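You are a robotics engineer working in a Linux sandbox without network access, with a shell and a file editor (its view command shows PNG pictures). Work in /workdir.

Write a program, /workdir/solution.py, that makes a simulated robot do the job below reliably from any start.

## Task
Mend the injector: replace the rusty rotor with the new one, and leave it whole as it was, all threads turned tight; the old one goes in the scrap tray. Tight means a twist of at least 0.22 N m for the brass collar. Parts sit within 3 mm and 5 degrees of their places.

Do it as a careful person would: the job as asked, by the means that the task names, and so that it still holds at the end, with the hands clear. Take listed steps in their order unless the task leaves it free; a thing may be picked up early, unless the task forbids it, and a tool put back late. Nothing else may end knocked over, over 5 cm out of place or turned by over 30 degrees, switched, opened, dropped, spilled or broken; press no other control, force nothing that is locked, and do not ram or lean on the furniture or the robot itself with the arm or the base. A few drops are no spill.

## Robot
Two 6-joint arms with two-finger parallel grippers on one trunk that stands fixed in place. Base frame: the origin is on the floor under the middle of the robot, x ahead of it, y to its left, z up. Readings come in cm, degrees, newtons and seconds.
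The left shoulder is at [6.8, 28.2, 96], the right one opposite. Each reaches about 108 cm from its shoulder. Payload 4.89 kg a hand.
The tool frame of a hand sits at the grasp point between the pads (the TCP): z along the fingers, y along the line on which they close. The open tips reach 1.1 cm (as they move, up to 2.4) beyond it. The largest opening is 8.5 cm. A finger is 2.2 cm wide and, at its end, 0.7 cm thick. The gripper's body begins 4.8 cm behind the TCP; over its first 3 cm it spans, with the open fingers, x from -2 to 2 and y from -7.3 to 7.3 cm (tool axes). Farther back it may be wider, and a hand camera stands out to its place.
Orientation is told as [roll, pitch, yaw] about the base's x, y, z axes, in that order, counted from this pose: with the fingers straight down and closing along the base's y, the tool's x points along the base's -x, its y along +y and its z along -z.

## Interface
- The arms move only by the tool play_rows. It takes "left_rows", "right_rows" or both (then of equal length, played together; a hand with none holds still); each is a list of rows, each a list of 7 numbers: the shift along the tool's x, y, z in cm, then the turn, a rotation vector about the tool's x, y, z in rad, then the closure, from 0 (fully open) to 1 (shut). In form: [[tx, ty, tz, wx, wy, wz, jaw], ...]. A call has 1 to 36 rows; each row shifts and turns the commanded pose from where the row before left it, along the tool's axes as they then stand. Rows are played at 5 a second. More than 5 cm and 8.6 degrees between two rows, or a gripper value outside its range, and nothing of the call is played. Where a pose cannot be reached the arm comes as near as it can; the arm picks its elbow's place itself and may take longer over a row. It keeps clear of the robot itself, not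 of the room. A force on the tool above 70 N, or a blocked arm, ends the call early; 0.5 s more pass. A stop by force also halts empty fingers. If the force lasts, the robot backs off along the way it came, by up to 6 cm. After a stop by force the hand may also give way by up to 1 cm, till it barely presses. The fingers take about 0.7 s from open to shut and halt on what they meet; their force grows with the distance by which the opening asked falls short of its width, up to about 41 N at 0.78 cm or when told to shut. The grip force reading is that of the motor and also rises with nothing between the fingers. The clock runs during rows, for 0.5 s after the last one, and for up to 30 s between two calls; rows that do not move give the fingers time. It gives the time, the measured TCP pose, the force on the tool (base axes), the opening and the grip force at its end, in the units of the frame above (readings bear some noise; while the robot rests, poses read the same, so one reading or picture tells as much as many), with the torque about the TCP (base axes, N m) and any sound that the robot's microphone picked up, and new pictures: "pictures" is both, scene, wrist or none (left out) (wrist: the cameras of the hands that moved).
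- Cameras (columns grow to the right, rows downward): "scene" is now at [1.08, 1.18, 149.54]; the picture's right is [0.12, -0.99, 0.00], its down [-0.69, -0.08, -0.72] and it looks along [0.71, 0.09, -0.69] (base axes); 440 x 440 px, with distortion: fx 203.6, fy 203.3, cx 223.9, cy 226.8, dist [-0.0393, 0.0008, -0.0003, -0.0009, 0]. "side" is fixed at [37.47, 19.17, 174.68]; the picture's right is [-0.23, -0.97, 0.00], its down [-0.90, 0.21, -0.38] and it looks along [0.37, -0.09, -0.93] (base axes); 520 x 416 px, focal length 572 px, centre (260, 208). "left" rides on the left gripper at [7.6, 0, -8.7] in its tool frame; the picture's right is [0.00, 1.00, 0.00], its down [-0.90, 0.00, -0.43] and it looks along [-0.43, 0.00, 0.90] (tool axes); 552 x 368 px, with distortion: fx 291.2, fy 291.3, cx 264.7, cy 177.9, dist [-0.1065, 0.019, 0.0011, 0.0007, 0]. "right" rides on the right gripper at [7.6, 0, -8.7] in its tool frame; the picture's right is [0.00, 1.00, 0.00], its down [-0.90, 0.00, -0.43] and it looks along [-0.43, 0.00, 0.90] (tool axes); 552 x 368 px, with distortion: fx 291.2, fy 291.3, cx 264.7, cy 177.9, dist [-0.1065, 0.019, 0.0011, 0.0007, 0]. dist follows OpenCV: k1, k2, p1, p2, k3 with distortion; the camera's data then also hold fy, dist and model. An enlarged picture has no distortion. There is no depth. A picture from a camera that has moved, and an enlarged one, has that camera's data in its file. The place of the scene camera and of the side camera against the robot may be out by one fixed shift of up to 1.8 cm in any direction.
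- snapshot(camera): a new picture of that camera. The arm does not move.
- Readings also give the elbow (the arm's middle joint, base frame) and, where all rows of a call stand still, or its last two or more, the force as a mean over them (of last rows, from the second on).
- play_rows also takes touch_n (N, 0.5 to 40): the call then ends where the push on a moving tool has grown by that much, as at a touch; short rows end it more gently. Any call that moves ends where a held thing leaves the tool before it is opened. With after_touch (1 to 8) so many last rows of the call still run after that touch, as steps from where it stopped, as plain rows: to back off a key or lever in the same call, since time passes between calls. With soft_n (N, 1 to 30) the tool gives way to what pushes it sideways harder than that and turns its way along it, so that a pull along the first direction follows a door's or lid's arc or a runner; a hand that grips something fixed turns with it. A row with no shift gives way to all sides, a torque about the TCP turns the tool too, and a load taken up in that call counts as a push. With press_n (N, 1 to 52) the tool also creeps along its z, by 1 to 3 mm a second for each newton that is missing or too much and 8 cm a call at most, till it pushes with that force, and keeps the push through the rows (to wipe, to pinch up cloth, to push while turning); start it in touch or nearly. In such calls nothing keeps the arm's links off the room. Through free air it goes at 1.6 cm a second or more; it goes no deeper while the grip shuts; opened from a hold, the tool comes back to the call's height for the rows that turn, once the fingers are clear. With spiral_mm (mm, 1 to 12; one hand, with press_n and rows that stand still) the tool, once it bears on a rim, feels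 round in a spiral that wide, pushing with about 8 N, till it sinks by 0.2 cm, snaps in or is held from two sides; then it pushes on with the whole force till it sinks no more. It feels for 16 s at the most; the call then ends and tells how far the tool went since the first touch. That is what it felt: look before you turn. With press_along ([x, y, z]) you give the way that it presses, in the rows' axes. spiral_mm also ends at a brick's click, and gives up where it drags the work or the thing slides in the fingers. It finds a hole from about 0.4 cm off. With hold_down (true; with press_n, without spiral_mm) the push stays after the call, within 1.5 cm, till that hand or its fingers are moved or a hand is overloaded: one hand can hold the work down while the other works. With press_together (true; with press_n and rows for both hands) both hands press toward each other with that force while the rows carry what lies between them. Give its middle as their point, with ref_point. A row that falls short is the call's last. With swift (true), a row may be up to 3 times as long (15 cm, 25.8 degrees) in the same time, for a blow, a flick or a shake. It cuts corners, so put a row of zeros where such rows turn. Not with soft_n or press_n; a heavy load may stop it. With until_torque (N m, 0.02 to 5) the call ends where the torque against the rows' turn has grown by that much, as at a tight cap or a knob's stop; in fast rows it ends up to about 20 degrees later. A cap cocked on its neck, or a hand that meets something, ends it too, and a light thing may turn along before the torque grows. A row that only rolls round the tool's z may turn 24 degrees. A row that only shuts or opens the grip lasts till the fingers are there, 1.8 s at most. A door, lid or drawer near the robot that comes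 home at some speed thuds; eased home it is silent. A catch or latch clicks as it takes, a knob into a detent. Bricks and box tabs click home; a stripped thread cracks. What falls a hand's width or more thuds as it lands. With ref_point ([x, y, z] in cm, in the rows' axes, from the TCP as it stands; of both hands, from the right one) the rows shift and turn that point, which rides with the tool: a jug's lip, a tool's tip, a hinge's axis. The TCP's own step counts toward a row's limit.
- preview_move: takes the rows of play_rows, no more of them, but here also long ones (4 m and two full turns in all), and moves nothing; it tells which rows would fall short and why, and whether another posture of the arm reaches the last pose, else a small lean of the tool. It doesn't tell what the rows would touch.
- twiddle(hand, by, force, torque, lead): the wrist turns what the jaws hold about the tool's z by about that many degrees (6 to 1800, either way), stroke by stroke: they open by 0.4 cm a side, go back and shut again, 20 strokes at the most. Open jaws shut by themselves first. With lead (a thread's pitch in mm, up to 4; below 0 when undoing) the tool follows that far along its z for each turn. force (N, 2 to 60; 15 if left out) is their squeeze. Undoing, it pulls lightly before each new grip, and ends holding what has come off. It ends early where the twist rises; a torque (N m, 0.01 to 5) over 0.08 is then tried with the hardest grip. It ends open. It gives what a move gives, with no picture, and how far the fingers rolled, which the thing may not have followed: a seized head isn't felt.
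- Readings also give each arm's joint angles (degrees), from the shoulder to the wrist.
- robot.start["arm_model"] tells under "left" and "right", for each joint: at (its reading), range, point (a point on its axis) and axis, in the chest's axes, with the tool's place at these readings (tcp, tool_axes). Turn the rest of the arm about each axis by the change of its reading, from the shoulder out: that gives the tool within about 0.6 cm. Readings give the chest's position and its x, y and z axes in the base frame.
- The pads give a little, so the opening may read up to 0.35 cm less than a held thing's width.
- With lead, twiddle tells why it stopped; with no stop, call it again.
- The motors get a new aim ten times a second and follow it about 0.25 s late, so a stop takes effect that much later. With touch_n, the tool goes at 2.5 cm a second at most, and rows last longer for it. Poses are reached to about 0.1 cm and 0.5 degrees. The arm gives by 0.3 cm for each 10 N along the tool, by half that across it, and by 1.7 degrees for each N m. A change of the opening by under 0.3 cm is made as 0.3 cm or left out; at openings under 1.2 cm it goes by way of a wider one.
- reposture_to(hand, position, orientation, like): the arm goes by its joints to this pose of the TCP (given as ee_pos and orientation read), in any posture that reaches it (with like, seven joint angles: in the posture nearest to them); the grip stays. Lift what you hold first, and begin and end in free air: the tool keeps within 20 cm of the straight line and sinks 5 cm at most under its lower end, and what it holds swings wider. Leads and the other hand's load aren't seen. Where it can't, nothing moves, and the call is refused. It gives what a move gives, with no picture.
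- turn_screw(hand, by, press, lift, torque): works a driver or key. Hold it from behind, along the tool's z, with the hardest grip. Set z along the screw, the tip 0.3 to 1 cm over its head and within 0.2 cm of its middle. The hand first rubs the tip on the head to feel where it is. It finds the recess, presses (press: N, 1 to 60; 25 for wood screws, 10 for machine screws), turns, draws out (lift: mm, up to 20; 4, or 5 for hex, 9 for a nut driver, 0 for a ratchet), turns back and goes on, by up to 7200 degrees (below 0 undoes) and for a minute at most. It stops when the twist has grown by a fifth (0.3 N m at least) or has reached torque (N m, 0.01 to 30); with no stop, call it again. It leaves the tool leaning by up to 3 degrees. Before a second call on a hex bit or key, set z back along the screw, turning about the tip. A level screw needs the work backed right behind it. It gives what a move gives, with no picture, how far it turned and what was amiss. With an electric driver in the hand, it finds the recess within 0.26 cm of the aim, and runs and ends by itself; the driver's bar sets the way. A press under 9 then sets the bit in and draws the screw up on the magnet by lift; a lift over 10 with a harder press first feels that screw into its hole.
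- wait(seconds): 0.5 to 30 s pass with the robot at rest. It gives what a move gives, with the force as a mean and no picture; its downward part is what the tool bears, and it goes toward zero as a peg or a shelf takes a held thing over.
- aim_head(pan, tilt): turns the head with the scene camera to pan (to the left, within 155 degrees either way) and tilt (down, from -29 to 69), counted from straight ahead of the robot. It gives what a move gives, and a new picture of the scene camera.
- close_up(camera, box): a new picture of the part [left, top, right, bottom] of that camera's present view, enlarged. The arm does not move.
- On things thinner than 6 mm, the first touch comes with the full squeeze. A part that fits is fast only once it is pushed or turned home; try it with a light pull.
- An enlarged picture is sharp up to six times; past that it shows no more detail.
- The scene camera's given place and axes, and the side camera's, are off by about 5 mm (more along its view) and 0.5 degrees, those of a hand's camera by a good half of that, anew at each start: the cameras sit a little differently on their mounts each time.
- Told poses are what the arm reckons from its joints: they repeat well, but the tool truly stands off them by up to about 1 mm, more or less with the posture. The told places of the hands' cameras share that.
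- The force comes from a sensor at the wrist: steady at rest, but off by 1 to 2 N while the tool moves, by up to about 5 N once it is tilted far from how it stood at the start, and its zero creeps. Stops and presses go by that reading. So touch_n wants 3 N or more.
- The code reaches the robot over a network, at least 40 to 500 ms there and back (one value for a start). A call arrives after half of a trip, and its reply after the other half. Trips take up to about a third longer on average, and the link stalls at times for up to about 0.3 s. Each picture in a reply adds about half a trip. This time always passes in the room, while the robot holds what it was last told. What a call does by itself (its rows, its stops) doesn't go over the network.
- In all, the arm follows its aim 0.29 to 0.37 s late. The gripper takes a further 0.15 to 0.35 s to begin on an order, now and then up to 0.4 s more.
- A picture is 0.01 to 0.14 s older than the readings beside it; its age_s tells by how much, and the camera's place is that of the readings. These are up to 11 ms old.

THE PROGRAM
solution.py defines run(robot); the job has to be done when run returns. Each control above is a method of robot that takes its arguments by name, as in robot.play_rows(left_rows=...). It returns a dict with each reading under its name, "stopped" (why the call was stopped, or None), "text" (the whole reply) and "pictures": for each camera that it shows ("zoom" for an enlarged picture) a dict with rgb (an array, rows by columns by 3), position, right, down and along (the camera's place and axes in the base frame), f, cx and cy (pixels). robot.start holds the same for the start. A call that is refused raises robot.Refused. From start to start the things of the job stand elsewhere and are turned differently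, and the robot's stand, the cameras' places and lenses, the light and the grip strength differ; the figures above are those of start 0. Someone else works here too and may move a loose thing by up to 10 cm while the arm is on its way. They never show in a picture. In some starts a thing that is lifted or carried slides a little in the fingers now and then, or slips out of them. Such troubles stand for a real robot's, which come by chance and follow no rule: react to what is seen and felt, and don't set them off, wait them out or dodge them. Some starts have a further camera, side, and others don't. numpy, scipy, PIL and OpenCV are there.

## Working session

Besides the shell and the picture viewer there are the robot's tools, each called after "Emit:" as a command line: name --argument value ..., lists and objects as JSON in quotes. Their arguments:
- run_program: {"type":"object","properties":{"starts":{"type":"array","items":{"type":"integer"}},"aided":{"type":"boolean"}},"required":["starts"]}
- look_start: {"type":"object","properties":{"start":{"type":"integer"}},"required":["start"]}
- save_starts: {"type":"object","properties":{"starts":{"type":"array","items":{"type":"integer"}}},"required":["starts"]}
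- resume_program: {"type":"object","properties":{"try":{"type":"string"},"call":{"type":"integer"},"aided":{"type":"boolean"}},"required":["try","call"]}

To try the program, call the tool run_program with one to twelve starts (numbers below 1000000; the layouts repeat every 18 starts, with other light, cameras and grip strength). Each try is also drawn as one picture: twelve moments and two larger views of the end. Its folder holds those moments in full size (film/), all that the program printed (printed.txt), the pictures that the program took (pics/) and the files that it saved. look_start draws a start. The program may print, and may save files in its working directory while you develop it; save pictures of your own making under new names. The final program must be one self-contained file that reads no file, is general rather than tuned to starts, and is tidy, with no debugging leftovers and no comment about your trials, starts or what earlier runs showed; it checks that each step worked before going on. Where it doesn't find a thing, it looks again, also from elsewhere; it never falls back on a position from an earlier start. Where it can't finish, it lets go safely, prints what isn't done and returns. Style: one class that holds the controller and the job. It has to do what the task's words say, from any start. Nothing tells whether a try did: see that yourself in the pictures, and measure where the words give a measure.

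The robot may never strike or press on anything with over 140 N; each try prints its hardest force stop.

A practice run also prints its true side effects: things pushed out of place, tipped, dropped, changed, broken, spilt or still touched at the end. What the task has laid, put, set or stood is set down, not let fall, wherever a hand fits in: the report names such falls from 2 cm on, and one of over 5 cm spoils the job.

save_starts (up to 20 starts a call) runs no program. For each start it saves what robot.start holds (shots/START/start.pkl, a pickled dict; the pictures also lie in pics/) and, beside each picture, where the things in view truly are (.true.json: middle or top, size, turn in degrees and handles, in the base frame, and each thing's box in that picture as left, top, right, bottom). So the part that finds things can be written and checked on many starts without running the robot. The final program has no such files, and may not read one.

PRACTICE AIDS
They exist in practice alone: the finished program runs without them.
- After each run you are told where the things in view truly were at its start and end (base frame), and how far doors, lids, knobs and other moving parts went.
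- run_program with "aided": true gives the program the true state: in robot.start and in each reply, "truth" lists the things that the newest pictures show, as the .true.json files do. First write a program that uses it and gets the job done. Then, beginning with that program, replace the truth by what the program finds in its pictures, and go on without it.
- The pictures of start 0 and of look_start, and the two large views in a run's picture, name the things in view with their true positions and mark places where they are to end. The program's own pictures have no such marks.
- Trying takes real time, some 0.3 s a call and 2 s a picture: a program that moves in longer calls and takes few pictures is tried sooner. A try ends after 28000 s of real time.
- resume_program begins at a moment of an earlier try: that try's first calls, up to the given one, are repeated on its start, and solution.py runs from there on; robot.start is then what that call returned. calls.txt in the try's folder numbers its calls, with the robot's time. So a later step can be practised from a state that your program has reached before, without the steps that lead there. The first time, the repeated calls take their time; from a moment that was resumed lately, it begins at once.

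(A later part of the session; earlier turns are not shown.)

```bash
cd /workdir; sed -n 1,520p dev/main.py
```

```text
"""Replaces the rusty rotor of the grout injector with the new one.

The right hand does the work and its camera does the looking. Lengths are in cm, angles in degrees,
forces in N and torques in N m; places are in the base frame. A pose is [x, y, z, yaw, pitch].
"""
import itertools

import cv2
import numpy as np
from scipy.optimize import least_squares
from scipy.spatial.transform import Rotation

UP = np.array([0.0, 0.0, 1.0])

# The robot.
FULL_OPENING = 8.5
FINGERTIP = 2.3                     # shut fingertips beyond the TCP
LEFT_REST = (42, 45, 115, 0, 0)
SEARCH_POSES = [(x, y, 116, 0, -15) for x in (60, 44) for y in (-4, -20, 10, -38)]
SURVEY_PLACES = ((-10, 9), (-17, 0), (-10, -9), (-8, 22), (-24, 14), (-24, -14), (-8, -22))     # from the injector
TRIES = 6

# The parts. Heights are counted from the bench top.
TIP_HEIGHT = 17.4                   # the outlet's blue tip on the whole injector
TIP_RADII = (0.75, 1.4)
OUTLET_LENGTH, OUTLET_WIDTH = 5.6, 3.2
COLLAR_HEIGHT, COLLAR_WIDTH = 12.8, 5.6
THREAD_PITCH, THREAD_LENGTH = 0.2, 0.6
NECK_HEIGHT = 12.2
HEAD_HEIGHT = 14.2                  # the head of a rotor that sits in the bore
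ROTOR_LENGTH, ROTOR_WIDTH = 11.2, 1.8
BLOCK_HEIGHT = 3.5
TRAY_SIZE, TRAY_FLOOR, TRAY_RIM = (16.0, 10.0), 0.4, 3.5
TIGHT = 0.3

# The ranges of hue and of saturation.
COLOURS = {'blue': (208, 245, 0.32, 1), 'pale blue': (208, 245, 0.16, 1), 'brass': (28, 64, 0.4, 1),
           'orange': (8, 26, 0.4, 1), 'red': (-20, 12, 0.2, 1), 'rust': (12, 26.5, 0.2, 0.55),
           'wood': (22, 64, 0.16, 1), 'steel': (0, 360, 0, 0.22)}


class InjectorRepair:
    """The controller and the job. A step that goes wrong raises RuntimeError and is tried again."""

    def __init__(self, robot):
        self.robot = robot
        self.state = robot.start
        self.pose = self.aim = None     # the commanded pose, as five numbers and as (place, axes)
        self.jaw = 0.0
        self.gains = self.colour_gains(robot.start['pictures']['right']['rgb'])
        self.mount = np.zeros(6)        # how the hand camera sits off its told place: shift and turn
        self.axis = None                # where the injector's axis meets the bench
        self.mid_yaw = 0.0              # the yaw in the middle of the wrist's travel, over the injector
        self.collar_height = None       # the top of the tight collar, as the fingers feel it
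        self.block = None               # the head of the new rotor as it stands in its block
        self.tray = None                # middle and direction of the scrap tray
        self.outlet = None              # where the outlet's tip was last
        self.first_views = []           # the bench as it was found
        self.held = None                # foot and top of the part in the hand, in the tool's axes

    # ---------------------------------------------------------------- moving

    @staticmethod
    def axes(yaw, pitch, roll=0.0):
        return Rotation.from_euler('xyz', [roll, pitch, yaw], degrees=True).as_matrix() @ np.diag([-1.0, 1.0, -1.0])

    @staticmethod
    def heading(angle):
        return np.array([np.cos(np.radians(angle)), np.sin(np.radians(angle)), 0.0])

    def measured(self, hand='right'):
        roll, pitch, yaw = self.state[hand + '_orientation']
        place = np.array(self.state[hand + '_ee_pos'], float)
        return np.r_[place, yaw, pitch], (place, self.axes(yaw, pitch, roll))

    def sync(self):
        """Takes the measured pose as the commanded one, with the yaw counted on past half a turn."""
        near = 0.0 if self.pose is None else self.pose[3]
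        self.pose, self.aim = self.measured()
        self.pose[3] = near + (self.pose[3] - near + 180) % 360 - 180

    def rows(self, pose, aim, way, step, turn):
        rows = []
        for goal in np.array(way, float):
            change = goal - pose
            count = int(max(np.linalg.norm(change[:3]) / step, np.linalg.norm(change[3:]) / turn)) + 1
            for between in np.linspace(pose, goal, count + 1)[1:]:
                place, axes = between[:3], self.axes(*between[3:])
                twist = Rotation.from_matrix(aim[1].T @ axes).as_rotvec()
                rows.append(np.r_[(place - aim[0]) @ aim[1], twist, self.jaw].tolist())
                aim = place, axes
            pose = goal
        return rows, pose, aim

    def play(self, rows, **guard):
        """Plays the rows and tells whether the guard ended them."""
        for first in range(0, len(rows), 36):
            self.state = self.robot.play_rows(right_rows=rows[first:first + 36], **guard)
            stop = self.state['stopped']
            if stop and 'asked' in stop:
                self.sync()
                return True
            if stop or 'out of reach' in self.state['text']:
                self.sync()
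                raise RuntimeError(stop.split(';')[0] if stop else 'a pose is out of reach')
        return False

    def move(self, *way, step=4.0, turn=7.0, **guard):
        """Moves through the poses and tells whether a touch ended the move."""
        rows, pose, aim = self.rows(self.pose, self.aim, way, step, turn)
        self.pose, self.aim = pose, aim
        return self.play(rows, **guard)

    def reachable(self, *way):
        rows = self.rows(self.pose, self.aim, way, 12.0, 20.0)[0]
        return 'every row is in reach' in self.robot.preview_move(right_rows=rows)['text']

    def at_height(self, z):
        return np.r_[self.pose[:2], z, self.pose[3:]]

    def rest(self):
        """Lets the arm settle in free air and clears what the commanded pose has drifted."""
        self.play([[0, 0, 0, 0, 0, 0, self.jaw]])
        self.sync()

    def travel(self, goal):
        """Goes to a pose up, across and down, so that the fingers pass over the injector."""
        level = max(self.axis[2] + TIP_HEIGHT + 4.5, min(self.pose[2], goal[2]))
        way = [self.at_height(max(level, self.pose[2])), np.r_[goal[:2], max(level, goal[2]), goal[3:]], goal]
        self.move(*way)

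    def spin(self, angle, rise=0.0, per_row=24.0, **guard):
        """Turns the upright hand about its axis, counter-clockwise from above, and tells whether the guard ended it."""
        count = int(np.ceil(abs(angle) / per_row))
        self.pose = self.pose + [0, 0, rise, angle, 0]
        self.aim = self.aim[0] + rise * UP, self.aim[1] @ Rotation.from_euler('z', -angle, degrees=True).as_matrix()
        row = [0, 0, -rise / count, 0, 0, float(np.radians(-angle / count)), self.jaw]
        ended = self.play([row] * count, **guard)
        if ended:
            self.pose[3] += 360 * round((self.mid_yaw - self.state['right_joint angles'][-1] - self.pose[3]) / 360)
        return ended

    def open(self, width=FULL_OPENING):
        self.jaw = 1 - width / FULL_OPENING
        self.play([[0, 0, 0, 0, 0, 0, self.jaw]])

    def holds(self, width):
        return abs(self.state['right_width'] - width) < 0.45

    def grasp(self, width, name):
        self.open(0)
        if not self.holds(width):
            raise RuntimeError(f'the fingers did not close on {name}')

    def lower(self, z, force=5.0):
        """Sinks slowly to a touch and gives its height, or None if nothing is met down to z."""
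        if self.move(self.at_height(z), step=0.35, touch_n=force):
            return self.pose[2]
        return None

    # ---------------------------------------------------------------- seeing

    @staticmethod
    def colour_gains(rgb):
        """What evens out the camera's cast and brightness: the cooler part of the room, floor and paper, is grey."""
        pixels = cv2.blur(rgb.astype(np.float32) / 255, (5, 5))[::4, ::4].reshape(-1, 3)
        level = np.percentile(pixels.max(1), 70)
        pixels = pixels[(pixels.min(1) > 0.38 * level) & (pixels.max(1) < 0.95)]
        cool = pixels[np.argsort(pixels[:, 0] / pixels[:, 2])[len(pixels) // 10:len(pixels) * 7 // 20]]
        return 0.55 / level / np.median(cool / cool.mean(1, keepdims=True), 0)

    def view(self, picture):
        rgb = np.minimum(picture['rgb'] * self.gains, 255 * self.gains.min()).astype(np.float32) / 255
        return {'rgb': cv2.GaussianBlur(rgb, (0, 0), 0.7),
                'eye': np.array(picture['position'], float),
                'axes': np.array([picture['right'], picture['down'], picture['along']], float).T,
                'lens': np.array([[picture['f'], 0, picture['cx']],
                                  [0, picture.get('fy', picture['f']), picture['cy']], [0, 0, 1]], float),
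                'dist': np.array(picture.get('dist', np.zeros(5)), float)}

    def snap(self):
        """A picture from the resting hand, with a held part blacked out like the fingers."""
        self.rest()
        view = self.view(self.robot.snapshot(camera='right')['pictures']['right'])
        if self.held is not None:
            for point in np.linspace(*self.held, 25) @ self.aim[1].T + self.aim[0]:
                radius = 1.3 * view['lens'][0, 0] / np.linalg.norm(point - view['eye'])
                cv2.circle(view['rgb'], np.int32(self.project(view, point)).tolist(), int(radius), (0, 0, 0), -1)
        return view

    def look(self, target, distance, yaw=0.0, pitch=0.0):
        """Takes a picture with the fingers pointing at the target; the hand leans back where the arm is too short."""
        for lean in (0, 15, 30):
            tilt = pitch - lean * np.sign(np.cos(np.radians(yaw)))
            goal = np.r_[target - distance * self.axes(yaw, tilt)[:, 2], yaw, tilt]
            if self.reachable(goal):
                self.travel(goal)
                break
        return self.snap()

    def camera(self, view):
        return view['eye'] + view['axes'] @ self.mount[:3], view['axes'] @ cv2.Rodrigues(self.mount[3:])[0]

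    def project(self, view, points):
        eye, axes = self.camera(view)
        local = (points - eye) @ axes
        x, y = np.moveaxis(np.clip(local[..., :2] / np.maximum(local[..., 2:], 1e-3), -3, 3), -1, 0)
        k1, k2, p1, p2, k3 = view['dist']
        r2 = x * x + y * y
        gain = 1 + r2 * (k1 + r2 * (k2 + r2 * k3))
        bent = np.stack([x * gain + 2 * p1 * x * y + p2 * (r2 + 2 * x * x),
                         y * gain + 2 * p2 * x * y + p1 * (r2 + 2 * y * y)], -1)
        return bent * view['lens'].diagonal()[:2] + view['lens'][:2, 2]

    def rays(self, view, pixels):
        flat = cv2.undistortPoints(np.array(pixels, float).reshape(-1, 1, 2), view['lens'], view['dist'])[:, 0]
        rays = np.c_[flat, np.ones(len(flat))] @ self.camera(view)[1].T
        return rays / np.linalg.norm(rays, axis=1, keepdims=True)

    def sample(self, view, points):
        """The colours at an array of points, and which of the points are in the picture."""
        pixels = self.project(view, points).astype(np.float32)
        rgb = cv2.remap(view['rgb'], pixels, None, cv2.INTER_LINEAR, borderMode=cv2.BORDER_REPLICATE)
        return rgb, ((pixels > 0) & (pixels < np.array(view['rgb'].shape[1::-1]) - 1)).all(-1)

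    @staticmethod
    def grid(middle, half, cell):
        steps = np.arange(-round(half / cell), round(half / cell) + 1) * cell
        x, y = np.meshgrid(steps, steps)
        return middle + np.stack([x, y, 0 * x], -1)

    def coloured(self, rgb, name):
        """Which pixels have that colour; overexposed ones may be paler."""
        low, high, least, most = COLOURS[name]
        hue, saturation, value = cv2.split(cv2.cvtColor(rgb, cv2.COLOR_RGB2HSV))
        blown = value > 0.97 * self.gains.min()
        saturation = np.maximum(saturation, blown * np.minimum(3 * saturation, 0.45))
        return ((hue - low) % 360 <= high - low) & (saturation >= least) & (saturation <= most) & (value > 0.12)

    @staticmethod
    def ring_mean(image, cell, inner, outer):
        """The mean over a ring (or, from 0, a disc) about each cell."""
        steps = np.arange(-int(outer / cell) - 1, int(outer / cell) + 2) * cell
        radius = np.hypot(*np.meshgrid(steps, steps))
        kernel = np.clip((outer - radius) / cell + 0.5, 0, 1) * (radius >= inner)
        return cv2.filter2D(image.astype(np.float32), -1, kernel / kernel.sum())

    @staticmethod
    def peak(grid, score):
        best = np.unravel_index(score.argmax(), score.shape)
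        return grid[best], float(score[best])

    def tip_score(self, view, grid):
        """How well the edges about each grid point follow the two circles of the outlet's blue tip."""
        cell = grid[0, 1, 0] - grid[0, 0, 0]
        rgb, seen = self.sample(view, grid)
        pixel = np.linalg.norm(grid.mean((0, 1)) - view['eye']) / view['lens'][0, 0] / cell
        image = cv2.GaussianBlur(np.sqrt(rgb), (0, 0), max(0.6, pixel / 2))
        gx, gy = (cv2.Sobel(image, -1, *order) * pixel / 8 for order in ((1, 0), (0, 1)))
        window = np.ones([2 * int(np.ceil(2 * pixel)) + 1] * 2)
        weight = seen / (cv2.dilate((gx * gx + gy * gy).sum(2), window) + 0.015 ** 2)
        steps = np.arange(-int(TIP_RADII[1] / cell) - 2, int(TIP_RADII[1] / cell) + 3.0)
        x, y = np.meshgrid(steps, steps)
        band = sum(np.maximum(0, 1 - abs(np.hypot(x, y) - radius / cell)) for radius in TIP_RADII)
        band, angle = band / band.sum(), 2 * np.arctan2(y, x)
        edges = (cv2.filter2D((gx * gx - gy * gy).sum(2) * weight, -1, band * np.cos(angle))
                 + cv2.filter2D(2 * (gx * gy).sum(2) * weight, -1, band * np.sin(angle)))
        blue = self.ring_mean(self.coloured(rgb, 'pale blue'), cell, *TIP_RADII)
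        return edges * np.minimum(1, blue / 0.3)

    def head_score(self, view, grid):
        """How much each grid point looks like a bare steel rotor head in front of wood."""
        cell = grid[0, 1, 0] - grid[0, 0, 0]
        rgb, seen = self.sample(view, grid)
        warmth = np.clip((rgb[..., 0] - rgb[..., 2]) / (rgb[..., 0] + rgb[..., 2] + 0.05) / 0.2, 0, 1)
        return seen * (self.ring_mean(warmth, cell, 0.9, 1.4) - self.ring_mean(warmth, cell, 0, 0.75))

    def best_match(self, score, view, guess, within):
        """The point at the guess's height, and within so much of it, that scores best, and its score."""
        grid = self.grid(guess, within + 1.6, max(0.025, within / 150))
        return self.peak(grid, score(view, grid) * (np.linalg.norm(grid - guess, axis=2) < within))

    def blue_blobs(self, view):
        """The line of sight and the angular width of each roundish blue blob."""
        for colour in ('blue', 'pale blue'):
            mask = cv2.morphologyEx(self.coloured(view['rgb'], colour).astype(np.uint8), cv2.MORPH_OPEN, np.ones((2, 2)))
            for outline in cv2.findContours(mask, cv2.RETR_EXTERNAL, cv2.CHAIN_APPROX_NONE)[0]:
                middle, sides, _ = cv2.minAreaRect(outline)
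                if min(sides) > 8 and max(sides) < 1.8 * min(sides):
                    ray, beside = self.rays(view, [middle, (middle[0] + min(sides) + 1, middle[1])])
                    yield ray, np.linalg.norm(ray - beside)

    def injector_score(self, view, tip):
        """How much of a brass collar and an orange body shows under the tip."""
        facing = np.degrees(np.arctan2(*(view['eye'] - tip)[1::-1]))
        rim = np.array([self.heading(facing + angle) for angle in np.linspace(-50, 50, 9)])
        collar = tip + np.array([radius * rim - depth * UP for radius, depth in ((2.3, 4.6), (2.7, 5.2), (2.7, 6))])
        body = tip + np.array([2.6 * rim - depth * UP for depth in np.arange(8.5, 15)])
        return (min(1, 3 * self.coloured(self.sample(view, collar)[0], 'brass').mean())
                * self.coloured(self.sample(view, body)[0], 'orange').mean())

    def spot_injector(self, views):
        """The injector's tip, where two views agree on a blue blob of its true size; printed pictures fail that."""
        best, found = 0.4, None
        for one, other in itertools.combinations(views, 2):
            for (ray, width), (other_ray, other_width) in itertools.product(self.blue_blobs(one), self.blue_blobs(other)):
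                ranges = np.linalg.lstsq(np.c_[ray, -other_ray], other['eye'] - one['eye'], rcond=None)[0]
                ends = np.array([one['eye'] + ranges[0] * ray, other['eye'] + ranges[1] * other_ray]) + 0.4 * UP
                sized = np.all(abs(ranges * [width, other_width] - 2.8) < 1.1)
                if sized and ray @ other_ray < 0.98 and np.linalg.norm(ends[0] - ends[1]) < 1.2:
                    score = min(self.injector_score(one, ends[0]), self.injector_score(other, ends[1]))
                    if score > best:
                        best, found = score, ends.mean(0)
        return found

    def fit_tip(self, views, tip, within, calibrate=False):
        """The place of the blue tip that fits the views; with calibrate, the camera's seat is fitted along with it."""
        marks = [(view, *self.best_match(self.tip_score, view, tip, within)) for view in views]
        marks = [(view, self.project(view, point)) for view, point, score in marks if score > 0.38]
        if len(marks) < max(2, len(views) - 2):
            return None

        def misfit(unknown):
            if calibrate:
                self.mount = unknown[3:]
            errors = [(self.project(view, unknown[:3]) - pixel) * np.linalg.norm(tip - view['eye']) / view['lens'][0, 0]
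                      for view, pixel in marks]
            return np.r_[np.ravel(errors) / 0.04, self.mount[:3] / 0.3, self.mount[3:] / 0.005]

        fit = least_squares(misfit, np.r_[tip, self.mount] if calibrate else tip, loss='soft_l1', f_scale=2)
        return fit.x[:3] if np.median(abs(misfit(fit.x)[:-6])) < 2.5 else None

    def spot_new_rotor(self, views):
        """The head of the new rotor, standing over its wooden block."""
        cell = 0.15
        grid = self.grid(self.axis + ROTOR_LENGTH * UP, 39, cell)
        total, count = 0, 0
        for view in views:
            block, seen = self.sample(view, grid - (ROTOR_LENGTH - BLOCK_HEIGHT) * UP)
            total = total + self.head_score(view, grid) * self.ring_mean(self.coloured(block, 'wood'), cell, 1.4, 3.2)
            count = count + (seen & self.sample(view, grid)[1])
        head, score = self.peak(grid, total / np.maximum(count, 2.5))
        return head if score > 0.3 else None

    def votes(self, views, grid, colour):
        """For each grid point, from -1 (no view shows the colour there) to 1 (all do). The dark fingers don't vote."""
        total, count = 0, 0
        for view in views:
            rgb, seen = self.sample(view, grid)
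            seen = seen & ((rgb.max(2) > 0.36) | (np.ptp(rgb, axis=2) > 0.08))
            total, count = total + seen * (2.0 * self.coloured(rgb, colour) - 1), count + seen
        return (total / np.maximum(count, 1)).astype(np.float32)

    def best_box(self, votes, grid, size, border):
        """Middle, direction and score of the box that is most voted for, with its border voted against."""
        cell = grid[0, 1, 0] - grid[0, 0, 0]
        around = self.grid(np.zeros(3), np.hypot(*size) / 2 + 1.5 * border, cell)
        found = []
        for angle in range(0, 180, 3):
            outside = np.maximum(abs(around @ self.heading(angle)) - size[0] / 2,
                                 abs(around @ self.heading(angle + 90)) - size[1] / 2)
            masks = outside < 0, (outside >= 0) & (outside < border)
            box, edge = (cv2.filter2D(votes, -1, mask / mask.sum()) for mask in masks)
            middle, score = self.peak(grid, (box - edge) / 2 * (box > 0.2))
            found.append((middle, angle, score))
        return max(found, key=lambda match: match[2])

    def spot_tray(self, views):
        """The middle of the red tray, on the bench, and the direction of its long side."""
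        grid = self.grid(self.axis + 0.7 * TRAY_RIM * UP, 45, 0.3)
        middle, angle, score = self.best_box(self.votes(views, grid, 'red'), grid, TRAY_SIZE, 2.0)
        return (np.r_[middle[:2], self.axis[2]], angle) if score > 0.4 else None

    def spot_lying_rotor(self, views, colour):
        """The middle and the direction of a fallen rotor: a bar of its colour that was not there at first."""
        found = []
        for height in (1, 2, 3):
            grid = self.grid(self.axis + height * UP, 27, 0.2)
            votes = np.where(cv2.blur(self.votes(self.first_views, grid, colour), (7, 7)) > -0.4, -0.5, self.votes(views, grid, colour))
            found.append(self.best_box(votes, grid, (ROTOR_LENGTH, ROTOR_WIDTH), 1.5))
        middle, angle, score = max(found, key=lambda match: match[2])
        return (middle, angle) if score > 0.5 else None

    def head_end(self, views, middle, angle):
        """Which way the head of a lying steel rotor points: its shine runs straight, that of the worm does not."""
        along, across = np.meshgrid(np.arange(3.7, 5.2, 0.1), np.arange(-0.7, 0.71, 0.1))

        def ripple(way):
            strip = middle + along[..., None] * self.heading(way) + across[..., None] * self.heading(way + 90)
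            return sum(self.sample(view, strip)[0].std(1).mean() for view in views)

        return min(angle, angle + 180, key=ripple)

    def spot_outlet(self, views):
        """The tip of the upright outlet: on the injector, or on the bench where no such tip showed at first."""
        def agreed(views, grid, slack=7):
            scores = [cv2.dilate(self.tip_score(view, grid), np.ones((slack, slack))) for view in views]
            return np.sort(scores, 0)[-3:].mean(0)

        top, bench = self.grid(self.axis + TIP_HEIGHT * UP, 3, 0.1), self.grid(self.axis + OUTLET_LENGTH * UP, 27, 0.1)
        found = self.peak(top, agreed(views, top)), self.peak(bench, agreed(views, bench) - agreed(self.first_views, bench, 31))
        tip, score = max(found, key=lambda match: match[1])
        return tip if score > 0.4 else None

    def spot_free_bench(self, views):
        """A bare patch of the bench, near the injector and on the robot's side of it."""
        cell = 0.3
        grid = self.grid(self.axis, 36, cell)
        bare = cv2.medianBlur((self.votes(views, grid, 'wood') > 0).astype(np.uint8), 5)
        bare[np.linalg.norm((grid - self.block)[..., :2], axis=2) < 5] = 0
        room = cv2.distanceTransform(bare, cv2.DIST_L2, 5) * cell
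        offset = grid - self.axis
        distance = np.linalg.norm(offset, axis=2)
        merit = np.minimum(room, 9) - 0.3 * distance - 0.1 * offset[..., 0]
        spot, merit = self.peak(grid, np.where((room > 5.5) & (distance > 14), merit, -np.inf))
        return spot if np.isfinite(merit) else None

    def survey(self, spotter, views=None):
        """Looks over the bench from more and more places until the spotter finds its thing; None if it never does."""
        views = [] if views is None else views
        for count, place in enumerate(SURVEY_PLACES, 1):
            if count > len(views):
                views.append(self.look(self.axis + (*place, 0), 32))
            found = spotter(views) if count >= 3 else None
            if found is not None:
                return found
        return None

    @staticmethod
    def need(found, name):
        if found is None:
            raise RuntimeError(f'{name} is not in sight')
        return found

    def find_free_bench(self):
        return self.need(self.survey(self.spot_free_bench), 'a free place on the bench')

    def find_tray(self, views=None):
        self.tray = self.need(self.survey(self.spot_tray, views), 'the scrap tray')

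    def find_outlet(self):
        """Measures the outlet's tip where it was last, or else where a survey finds it."""
        def measure(tip):
            distance = max(7, self.axis[2] + HEAD_HEIGHT + 2 - tip[2])
            return self.fit_tip([self.look(tip, distance, yaw) for yaw in (70, -60, 0)], tip, 2.0)

        tip = measure(self.outlet)
        if tip is None:
            tip = measure(self.need(self.survey(self.spot_outlet), 'an upright outlet'))
        self.outlet = self.need(tip, "the outlet's tip")

    def find_fallen_rotor(self, colour, name, views):
        """The middle and the direction of a lying rotor, and close views of it."""
        rough = self.need(self.survey(lambda views: self.spot_lying_rotor(views, colour), views), name)
        close = [self.look(rough[0], HEAD_HEIGHT + 2, yaw) for yaw in (50, -50, 0)]
        return (*(self.spot_lying_rotor(close, colour) or rough), close)

    def in_tray(self, middle, angle=0.0, length=0.0):
        """Whether a thing of that length lies within the tray's rim."""
        ends = middle + np.outer((0.5, -0.5), length * self.heading(angle)) - self.tray[0]
        sides = np.array([self.heading(self.tray[1]), self.heading(self.tray[1] + 90)])
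        return bool(np.all(abs(ends @ sides.T) < np.array(TRAY_SIZE) / 2))

    # ---------------------------------------------------------------- handling

    def over_injector(self, height, yaw=0.0):
        return np.r_[self.axis + height * UP, yaw, 0]

    def feel_height(self, expected, opening):
        """The height of what the fingers, that far open, meet as they sink over the injector; None if nothing."""
        level = expected + FINGERTIP
        self.travel(self.over_injector(level + 6))
        self.open(opening)
        self.rest()
        touched = self.move(self.over_injector(level + 1.2), step=0.5, touch_n=4)
        touch = self.pose[2] if touched else self.lower(self.axis[2] + level - 0.9, 4)
        self.move(self.over_injector(level + 6))
        self.open()
        return None if touch is None else touch - self.axis[2] - FINGERTIP

    def pick(self, foot, top, width, name):
        """Grips the part that reaches from foot to top, and tries it with a short lift."""
        place, axes = self.aim
        self.grasp(width, name)
        if self.move(self.pose + [0, 0, 1.5, 0, 0], step=0.4, touch_n=20):
            raise RuntimeError(f'{name} is stuck')
        self.held = (np.array([foot, top]) - place) @ axes

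    def reach(self, grip, name):
        self.rest()
        if self.move(grip, step=0.5, touch_n=5):
            raise RuntimeError(f'the fingers met something on the way to {name}')

    def take_upright(self, top, length, width, depth, name):
        """Grips a standing part from above, with the fingertips so deep; beside the injector the hand turns edge on."""
        dx, dy, _ = self.axis - top
        yaw = np.clip(np.degrees(np.arctan2(dy, dx)), -130, 130) if 4 < np.hypot(dx, dy) < 12 else 0
        self.open(width + 2.5)
        self.travel(np.r_[top[:2], max(top[2] + 3.5, self.axis[2] + HEAD_HEIGHT), yaw, 0])
        self.reach(np.r_[top + (FINGERTIP - depth) * UP, yaw, 0], name)
        self.pick(top - length * UP, top, width, name)

    def take_lying(self, middle, grips, name):
        """Picks up a lying rotor by the first grip that has room: (the way to its top, distance from its middle)."""
        flat = np.r_[middle[:2], self.axis[2] + 1]
        for (yaw, along), pitch in itertools.product(grips, (20, 8)):
            yaw = self.mid_yaw + (yaw - self.mid_yaw + 180) % 360 - 180
            grip = np.r_[flat + along * self.heading(yaw) - 1.75 * self.axes(yaw, pitch)[:, 2], yaw, pitch]
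            above = grip + [0, 0, TIP_HEIGHT + 2, 0, 0]
            if not self.reachable(above, grip):
                continue
            self.open(ROTOR_WIDTH + 2.2)
            self.travel(above)
            self.rest()
            self.move(grip - [0, 0, 1, 0, 0], step=0.5, touch_n=4)
            if self.pose[2] - grip[2] < middle[2] - flat[2] + 0.5:
                self.move(self.pose + [0, 0, 0.4, 0, 0])
                self.pick(*(flat + np.outer((-0.5, 0.5), ROTOR_LENGTH * self.heading(yaw))), ROTOR_WIDTH, name)
                self.move(above, step=2)
                return
```

```bash
cd /workdir; sed -n 520,820p dev/main.py; cat dev/build.sh dev/dropx.py; cat dev/ed.py dev/off.py; cat dev/l.sh
```

```text
                return
            self.move(above)
        raise RuntimeError(f'the fingers find no room by {name}')

    def upright_pitch(self):
        """The pitch of the hand at which the held part stands upright."""
        x, _, z = self.held[1] - self.held[0]
        return np.degrees(np.arctan2(x, -z))

    def holding_at(self, point, share, yaw=0.0, tilt=0.0):
        """The pose that brings the held part's foot (share 0), middle (0.5) or top (1) to the point, at that tilt."""
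        part, pitch = self.held[0] + share * (self.held[1] - self.held[0]), self.upright_pitch() + tilt
        return np.r_[point - self.axes(yaw, pitch) @ part, yaw, pitch]

    def carry(self, seat, level, above):
        """Carries the part upright, with its foot at that height, until it hangs so far above the seat."""
        high = self.holding_at(np.r_[seat[:2], self.axis[2] + level], 0)
        self.move(self.at_height(max(high[2], self.pose[2])), step=2)
        self.move(high, self.holding_at(seat + above * UP, 0), step=2.5)
        self.rest()
        self.move(self.holding_at(seat + above * UP, 0))

    def let_go(self, play):
        self.held = None
        self.open(min(FULL_OPENING, self.state['right_width'] + play))

    def stand(self, seat, slack):
        """Stands the held part on the seat; it may touch down too early by the slack."""
        self.carry(seat, HEAD_HEIGHT + 3.3, slack + 1.3)
        low = self.holding_at(seat, 0)[2]
        touch = self.lower(low - 1, 6)
        if touch is None or touch > low + slack:
            raise RuntimeError('the part did not come down on its place')
        self.let_go(2.5)

    def hover_level(self, middle, angle):
        """Swings the held rotor level, about along the angle, well above the point; gives the pose that lays it there."""
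        for half, off in itertools.product((-180, 0), (0, 8, -8, 15, -15, 20, -20)):
            low = self.holding_at(middle + UP, 0.5, angle + half + off, 90)
            high = low + [0, 0, 13, 0, 0]
            shares = ((0.45, 0.45, 0.1, 0.12, 0.33), (0.8, 0.8, 0.8, 0.45, 1), (1, 1, 1, 1, 1))
            way = [self.pose + (high - self.pose) * share for share in shares]
            if abs(low[3] - self.mid_yaw) < 150 and self.reachable(*way, low):
                self.move(*way, step=2.5, turn=6)
                return low
        raise RuntimeError('the place to lay the rotor is out of reach')

    def lay(self, middle, angle):
        low = self.hover_level(middle, angle)
        self.move(low + [0, 0, 5, 0, 0], step=2.5)
        touch = self.lower(low[2] - 1.5, 4)
        if touch is None or touch > low[2] + 2.4:
            raise RuntimeError('the rotor did not come down on its place')
        self.let_go(1.5)
        self.move(low + [0, 0, 13, 0, 0])

    def back_off(self):
        """Frees the hand, setting a part that it still carries down on the bench, and takes it clear of the work."""
        self.sync()
        if self.held is None or self.state['right_width'] < 1:
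            self.let_go(2)
        if self.axis is None:
            return
        self.move(self.at_height(max(self.pose[2], self.axis[2] + TIP_HEIGHT + 10)), step=2.5)
        if self.held is not None and self.upright_pitch() < -45:
            self.lay(self.find_free_bench(), self.tray[1])
        elif self.held is not None:
            self.stand(self.find_free_bench(), 3.5)
        self.travel(self.over_injector(TIP_HEIGHT + 12) - [10, 0, 0, 0, 0])
        self.open()

    # ---------------------------------------------------------------- the job

    def find_injector(self):
        """Finds the injector, then measures its axis and the camera's seat from all round the tip."""
        views, tip = [self.snap()], None
        for pose in SEARCH_POSES:
            if tip is None and self.reachable(pose):
                self.move(pose)
                views.append(self.snap())
                tip = self.spot_injector(views)
        self.axis = self.need(tip, 'the injector') - TIP_HEIGHT * UP
        views = [self.look(tip + (-4, side, 0), 16) for side in (7, -7)]
        tip = self.need(self.spot_injector(views), 'the injector')
        self.axis = tip - TIP_HEIGHT * UP
        views += [self.look(tip, 5, pitch=-35), self.look(tip, 5)]
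        self.mid_yaw = self.state['right_joint angles'][-1]
        views += [self.look(tip, 5, self.mid_yaw + angle) for angle in (70, 135, -75, -135)]
        for within in (1.8, 0.5):
            tip = self.need(self.fit_tip(views, tip, within, calibrate=True), "the outlet's tip")
        self.outlet, self.axis = tip, tip - TIP_HEIGHT * UP

    def look_round(self):
        self.first_views = []
        self.block = self.need(self.survey(self.spot_new_rotor, self.first_views), 'the new rotor')
        self.find_tray(self.first_views)
        self.collar_height = self.feel_height(COLLAR_HEIGHT, OUTLET_WIDTH + 0.9)
        if self.collar_height is None or abs(self.collar_height - COLLAR_HEIGHT) > 0.8:
            raise RuntimeError('the collar is not felt where it should be')

    def reach_for_collar(self, height, yaw):
        self.open(COLLAR_WIDTH + 1.3)
        self.travel(self.over_injector(TIP_HEIGHT + 1, yaw))
        self.reach(self.over_injector(height, yaw), 'the collar')

    def undo_collar(self):
        """Turns the collar, three quarters of a turn at a time, until a light pull lifts it."""
        self.reach_for_collar(COLLAR_HEIGHT + 0.3, self.mid_yaw - 135)
        for stroke in range(9):
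            self.grasp(COLLAR_WIDTH, 'the collar')
            self.spin(270, 0.75 * THREAD_PITCH * (stroke < 4))
            free = self.gives_to_pull()
            self.open(COLLAR_WIDTH + 1.3)
            if free:
                return
            self.spin(-270)
        raise RuntimeError('the collar does not come off its thread')

    def gives_to_pull(self):
        start, before = self.pose, self.state['right_ee_pos'][2]
        self.move(start + [0, 0, 0.5, 0, 0])
        rise = self.state['right_ee_pos'][2] - before
        self.move(start)
        return rise > 0.12

    def take_outlet(self):
        """The collar comes along, hanging on the outlet's flange."""
        self.take_upright(self.outlet, OUTLET_LENGTH, OUTLET_WIDTH, 3.5, 'the outlet')

    def outlet_is_aside(self):
        self.find_outlet()
        return self.outlet[2] < self.axis[2] + NECK_HEIGHT and not self.in_tray(self.outlet)

    def put_outlet_aside(self):
        if self.outlet_is_aside():
            return
        if not self.in_tray(self.outlet):
            self.undo_collar()
        spot = self.find_free_bench()
        self.take_outlet()
        self.stand(spot, 3.5)
        self.outlet = spot + OUTLET_LENGTH * UP
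        if not self.outlet_is_aside():
            raise RuntimeError('the outlet does not stand on the bench')

    def draw_old_rotor(self, head):
        """Grips the rotor's head from the side, so that the hand can lay it flat, and draws it up."""
        for yaw in (5, 15, -5, 25, 35):
            axes = self.axes(yaw, -70)
            grip = np.r_[head - 0.35 * UP - 1.2 * axes[:, 2], yaw, -70]
            before = grip - np.r_[5 * axes[:, 2], 0, 0]
            above = before + [0, 0, 8, 0, 0]
            clear = abs((self.block - head) @ self.heading(yaw + 90)) > 7.5 or (self.block - head) @ self.heading(yaw) > 0
            if clear and self.reachable(above, before, grip):
                break
        else:
            raise RuntimeError('there is no way to reach the rusty rotor')
        self.open(ROTOR_WIDTH + 2.7)
        self.move(self.at_height(max(above[2], self.pose[2])), above, before)
        self.reach(grip, 'the rusty rotor')
        self.pick(head - ROTOR_LENGTH * UP, head, ROTOR_WIDTH, 'the rusty rotor')
        self.move(grip + [0, 0, ROTOR_LENGTH, 0, 0], step=1.5)

    def scrap_old_rotor(self):
        height = self.feel_height(HEAD_HEIGHT, 0)
        if height is None:
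            views = []
            self.find_tray(views)
            middle, angle, _ = self.find_fallen_rotor('rust', 'the rusty rotor', views)
            if self.in_tray(middle, angle, ROTOR_LENGTH):
                return
            ways = sorted((angle, angle + 180), key=lambda way: self.heading(way)[0])
            self.take_lying(middle, [(way, along) for along in (0, 3, 4.6) for way in ways], 'the rusty rotor')
        else:
            self.draw_old_rotor(self.axis + height * UP)
        self.hover_level(self.tray[0] + TRAY_FLOOR * UP, self.tray[1])
        self.tray = self.spot_tray([self.snap()]) or self.need(self.survey(self.spot_tray), 'the scrap tray')
        self.lay(self.tray[0] + TRAY_FLOOR * UP, self.tray[1])
        rotor = self.spot_lying_rotor([self.snap()], 'rust')
        if rotor is None or not self.in_tray(*rotor, ROTOR_LENGTH):
            raise RuntimeError('the rusty rotor is not seen in the tray')

    def take_new_rotor(self):
        views = []
        head = self.survey(self.spot_new_rotor, views)
        if head is None:
            middle, angle, close = self.find_fallen_rotor('steel', 'the new rotor', views)
            self.take_lying(middle, [(self.head_end(close, middle, angle), ROTOR_LENGTH / 2 - 0.6)], 'the new rotor')
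            self.move(self.over_injector(TIP_HEIGHT + 8) - [5, 0, 0, 0, 0], step=2.5)
            return
        heads = [self.best_match(self.head_score, self.look(head, 9, yaw), head, 1.5) for yaw in (-80, 70, 0)]
        heads = [head for head, score in heads if score > 0.35]
        if len(heads) < 2:
            raise RuntimeError("the new rotor's head is not seen from close by")
        self.take_upright(np.mean(heads, 0), ROTOR_LENGTH, ROTOR_WIDTH, 1.6, 'the new rotor')

    def rotor_is_seated(self):
        height = self.feel_height(HEAD_HEIGHT, 0)
        return height is not None and height < HEAD_HEIGHT + 0.5

    def fit_new_rotor(self):
        """Feels for the bore along the one line on which the rotor can swing in the fingers, then lets it down."""
        if self.rotor_is_seated():
            return
        self.take_new_rotor()
        mouth = self.axis + NECK_HEIGHT * UP
        for shift in (0, 0.6, -0.6, 1.2, -1.2):
            self.carry(mouth + (shift, 0, 0), NECK_HEIGHT + 2.3, 2.3)
            if self.lower(self.holding_at(mouth, 0)[2] - 2) is None:
                break
        else:
            raise RuntimeError('the new rotor does not find the bore')
        seat = self.holding_at(self.axis + HEAD_HEIGHT * UP, 1)
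        self.move(np.r_[seat[:2], self.pose[2:]], step=0.4)
        touch = self.lower(seat[2] - 1)
        if touch is None or touch > seat[2] + 1.5:
            raise RuntimeError('the new rotor did not go down the bore')
        self.let_go(2.5)
        if not self.rotor_is_seated():
            raise RuntimeError('the new rotor does not sit in the bore')

    def outlet_is_home(self):
        self.find_outlet()
        return np.linalg.norm(self.outlet - self.axis - TIP_HEIGHT * UP) < 0.3

    def put_outlet_back(self):
        if self.outlet_is_home():
            return
        self.take_outlet()
        self.stand(self.axis + (TIP_HEIGHT - OUTLET_LENGTH) * UP, 2)
        self.outlet = self.axis + TIP_HEIGHT * UP
        if not self.outlet_is_home():
            raise RuntimeError('the outlet does not sit on the neck')

    def tighten_collar(self):
        """Runs the collar down its thread, turns it home and feels that it sits as low as it did."""
        self.reach_for_collar(COLLAR_HEIGHT + THREAD_LENGTH + 0.2, self.mid_yaw + 135)
        for stroke in range(7):
            self.grasp(COLLAR_WIDTH, 'the collar')
            seated = self.spin(-270, -0.75 * THREAD_PITCH * (stroke < 4), per_row=16, until_torque=0.12)
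            self.open(COLLAR_WIDTH + 1.3)
            self.spin(self.mid_yaw + 135 - self.pose[3] + 0.1)
            if seated and self.turn_home():
                break
        else:
            raise RuntimeError('the collar does not get tight')
        height = self.feel_height(COLLAR_HEIGHT, OUTLET_WIDTH + 0.9)
        if height is not None and height > self.collar_height + 0.25:
            self.undo_collar()
            raise RuntimeError('the collar went on askew')

    def turn_home(self):
        """Turns on in small steps while reading the twist, and tells whether the collar got tight."""
        idle = self.state['right_ft_torque'][2]
        self.grasp(COLLAR_WIDTH, 'the collar')
        tight = False
        for _ in range(8):
            self.spin(-8, per_row=4)
            tight = self.state['right_ft_torque'][2] - idle > TIGHT
            if tight:
                self.spin(-14, per_row=4)
                break
        self.open(COLLAR_WIDTH + 1.3)
        self.spin(self.mid_yaw + 135 - self.pose[3])
        return tight

    def attempt(self, name, step):
        for count in range(TRIES):
            try:
                if count:
                    self.back_off()
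                step()
                return True
            except (RuntimeError, self.robot.Refused) as trouble:
                print(f'{name}: {trouble}')
        return False

    def run(self):
        self.sync()
        self.robot.play_rows(left_rows=self.rows(*self.measured('left'), [LEFT_REST], 4.0, 7.0)[0])
        steps = [('find the injector', self.find_injector),
                 ('find the new rotor, the tray and the collar', self.look_round),
                 ('undo the collar and put the outlet aside', self.put_outlet_aside),
                 ('lay the rusty rotor in the scrap tray', self.scrap_old_rotor),
                 ('fit the new rotor', self.fit_new_rotor),
                 ('put the outlet back', self.put_outlet_back),
                 ('tighten the collar', self.tighten_collar)]
        while steps and self.attempt(*steps[0]):
            steps.pop(0)
        self.attempt('take the hand away', self.back_off)
        print('Not done: ' + '; '.join(name for name, _ in steps) if steps else 'The injector is mended.')


def run(robot):
    InjectorRepair(robot).run()
cd /workdir; cat dev/main.py dev/wrap.py "$@" > solution.py; python3 -m py_compile solution.py && rm -rf __pycache__


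# ---- dev test of the recoveries: my own code lets one part go mid-carry, once
import random
KINDS = ['scrap_old_rotor', 'fit_new_rotor', 'put_outlet_aside', 'put_outlet_back']
def _drop_play(self, rows, **g):
    ctx = [f.function for f in inspect.stack()[1:7]]
    if self.armed in ctx and self.held is not None and len(rows) > 5 and ('carry' in ctx or 'hover_level' in ctx) and abs(np.array(rows)[:, :2]).sum() > 5:
        lo = 3 if 'outlet_aside' in self.armed else 0; hi = 2 if 'back' in self.armed else len(rows) - 3
        self.armed = None; k = self.rng.randrange(lo, hi)
        j = 1 - (self.state['right_width'] + 1.6) / 8.5
        rows = rows[:k] + [r[:6] + [j] for r in rows[k:k + 4]]
        self.state = self.robot.play_rows(right_rows=rows); self.sync(); self.open(0); _log('DROPPED at row', k)
        raise RuntimeError('test drop')
    return _play(self, rows, **g)
_play = InjectorRepair.play; InjectorRepair.play = _drop_play
def run(robot):
    J = InjectorRepair(_Robot(robot)); J.rng = random.Random(int(robot.start['pictures']['right']['rgb'].sum())); J.armed = J.rng.choice(KINDS[:2] * 2 + KINDS[2:])
    J.run()
import re
s=open('/workdir/dev/main.py').read()
def rep(a,b):
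    global s
    assert s.count(a)==1,(s.count(a),a)
    s=s.replace(a,b)
def func(name,new):
    global s
    m=re.search(r'    def %s\(.*?(?=\n    (?:def |@static|# ---)|\n\ndef run)'%name,s,re.S); assert m,name
    s=s[:m.start()]+new.strip('\n')+('\n' if new else '')+s[m.end()+(0 if new else 1):]
def save(): open('/workdir/dev/main.py','w').write(s)
# offline helpers: pictures of a run + the layout's true places
import sys, glob, json, re, numpy as np, cv2, importlib
sys.path.insert(0, '/workdir/dev')
import main
np.set_printoptions(precision=2, suppress=True, linewidth=220)
def layout(n):
    T = {}
    for f in glob.glob(f'/workdir/shots/{n % 18}/pics/000_*.true.json'):
        T.update({t['name']: t for t in json.load(open(f))['things']})
    i = np.array(T['new rotor']['centre']) + (10.2, 10.95, 0)
    T.setdefault('injector outlet', {'centre': [i[0], i[1], 88.6]}); T.setdefault('scrap tray', {'centre': [i[0]-1.4, i[1]+19.1, 75.7], 'yaw': -133}); T.setdefault('worm scrap', {'top': [i[0]-1.4, i[1]+19.1, 74.4]})
    return T
def pic(f):
    p = json.load(open(f[:-4] + '.json')); p['rgb'] = cv2.imread(f)[:, :, ::-1].copy(); p['file'] = f
    return p
def pics(run): return [pic(f) for f in sorted(glob.glob(f'{run}/pics/*_right.png'))]
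class Fake:
    def __init__(s, p): s.start = {'pictures': {'right': p}}
def job(run):
    P = pics(run); J = main.InjectorRepair(Fake(P[0])); n = int(run.rstrip('/').split('start')[1]); T = layout(n)
    J.axis = np.r_[T['injector outlet']['centre'][:2], 74.0]; J.stand = np.r_[T['new rotor']['centre'][:2], 85.2]
    return J, P, T
def tagged(run):
    """pictures with the context string of the log"""
    ctx = [l.split()[1] for l in open(run + '/log.txt') if ' snapshot' in l]
    P = pics(run)[1:]
    return list(zip(ctx, P))
#!/bin/bash
# l.sh rundir from-regex [nlines]
sed 's/the force on the tool changed by as much as was asked; the c/TOUCH/; s/brass //g; s/injector //g; s/, / /g' $1/log.txt | grep -v best_match | awk -v p="$2" -v n="${3:-60}" '$0~p{f=1} f&&c<n{print;c++}' | cut -c1-${4:-230}
```

```bash
cd /workdir; cat dev/wrap.py
```

```text
# ---- dev logging
import builtins, inspect, functools
_LOG = open('log.txt', 'w')
def _log(*a): builtins.print(*a, file=_LOG, flush=True)
def print(*a): builtins.print(*[str(x).replace('stopped in row','row').replace('(right hand): the held thing left the tool','SLIP')[:90] for x in a]) if _once(a) else None; _log('PRINT', *a)
_said = set()
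def _once(a): new = a not in _said or 'held thing' in a[0]; _said.add(a); return new
np.set_printoptions(precision=2, suppress=True, linewidth=250)
class _Robot:
    def __init__(s, r): s._r = r; s.start = r.start; s.Refused = r.Refused; s.n = 0
    def __getattr__(s, name):
        def call(**k):
            ctx = '<'.join(f.function for f in inspect.stack()[1:7] if f.function not in ('play', 'attempt', 'run', 'wrapped', '<listcomp>', '<module>', '_run_code'))
            s.n += 1
            r = getattr(s._r, name)(**k)
            if 'right_ee_pos' in r:
                known = ('clock', 'left_', 'right_', 'chest', 'head pan', 'right joints', 'stopped in')
                e = ' | '.join(x for x in r['text'].split('\n') if not x.startswith(known))
                _log(s.n, ctx, 't', r['clock'], r['right_ee_pos'], r['right_orientation'], 'F', r['right_force'], 'T', r['right_ft_torque'], 'w', r['right_width'], 'gf', r['right_grasp_force'], 'q', r['right_joint angles'][-1], (r['stopped'] or '')[:60], e[:200])
            elif name == 'preview_move':
                if 'every row' not in r['text']: _log(s.n, ctx, 'PREVIEW', r['text'][:200].replace('\n', ' '))
            else:
                _log(s.n, ctx, name, *['| %s %s y%s t%s' % (t['name'], t.get('centre'), t['yaw'], t.get('tilt')) for t in r.get('truth', []) if any(x in t['name'] for x in ('rotor', 'outlet', 'collar', 'scrap tray'))])
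            return r
        return call
def _trace(name):
    f = getattr(InjectorRepair, name)
    def wrapped(self, *a, **k):
        r = f(self, *a, **k); _log('   =', name, r, self.mount if name == 'fit_tip' and k else ''); return r
    setattr(InjectorRepair, name, wrapped)
for _n in dir(InjectorRepair):
    if _n.startswith(('spot_', 'feel_', 'in_tray')) or _n in ('fit_tip', 'best_match', 'best_box', 'lower', 'gives_to_pull', 'turn_home', 'head_end'): _trace(_n)
def run(robot): InjectorRepair(_Robot(robot)).run()
```

```bash
cd /workdir; cp dev/main.py solution.py
```

```text
(no output)
```

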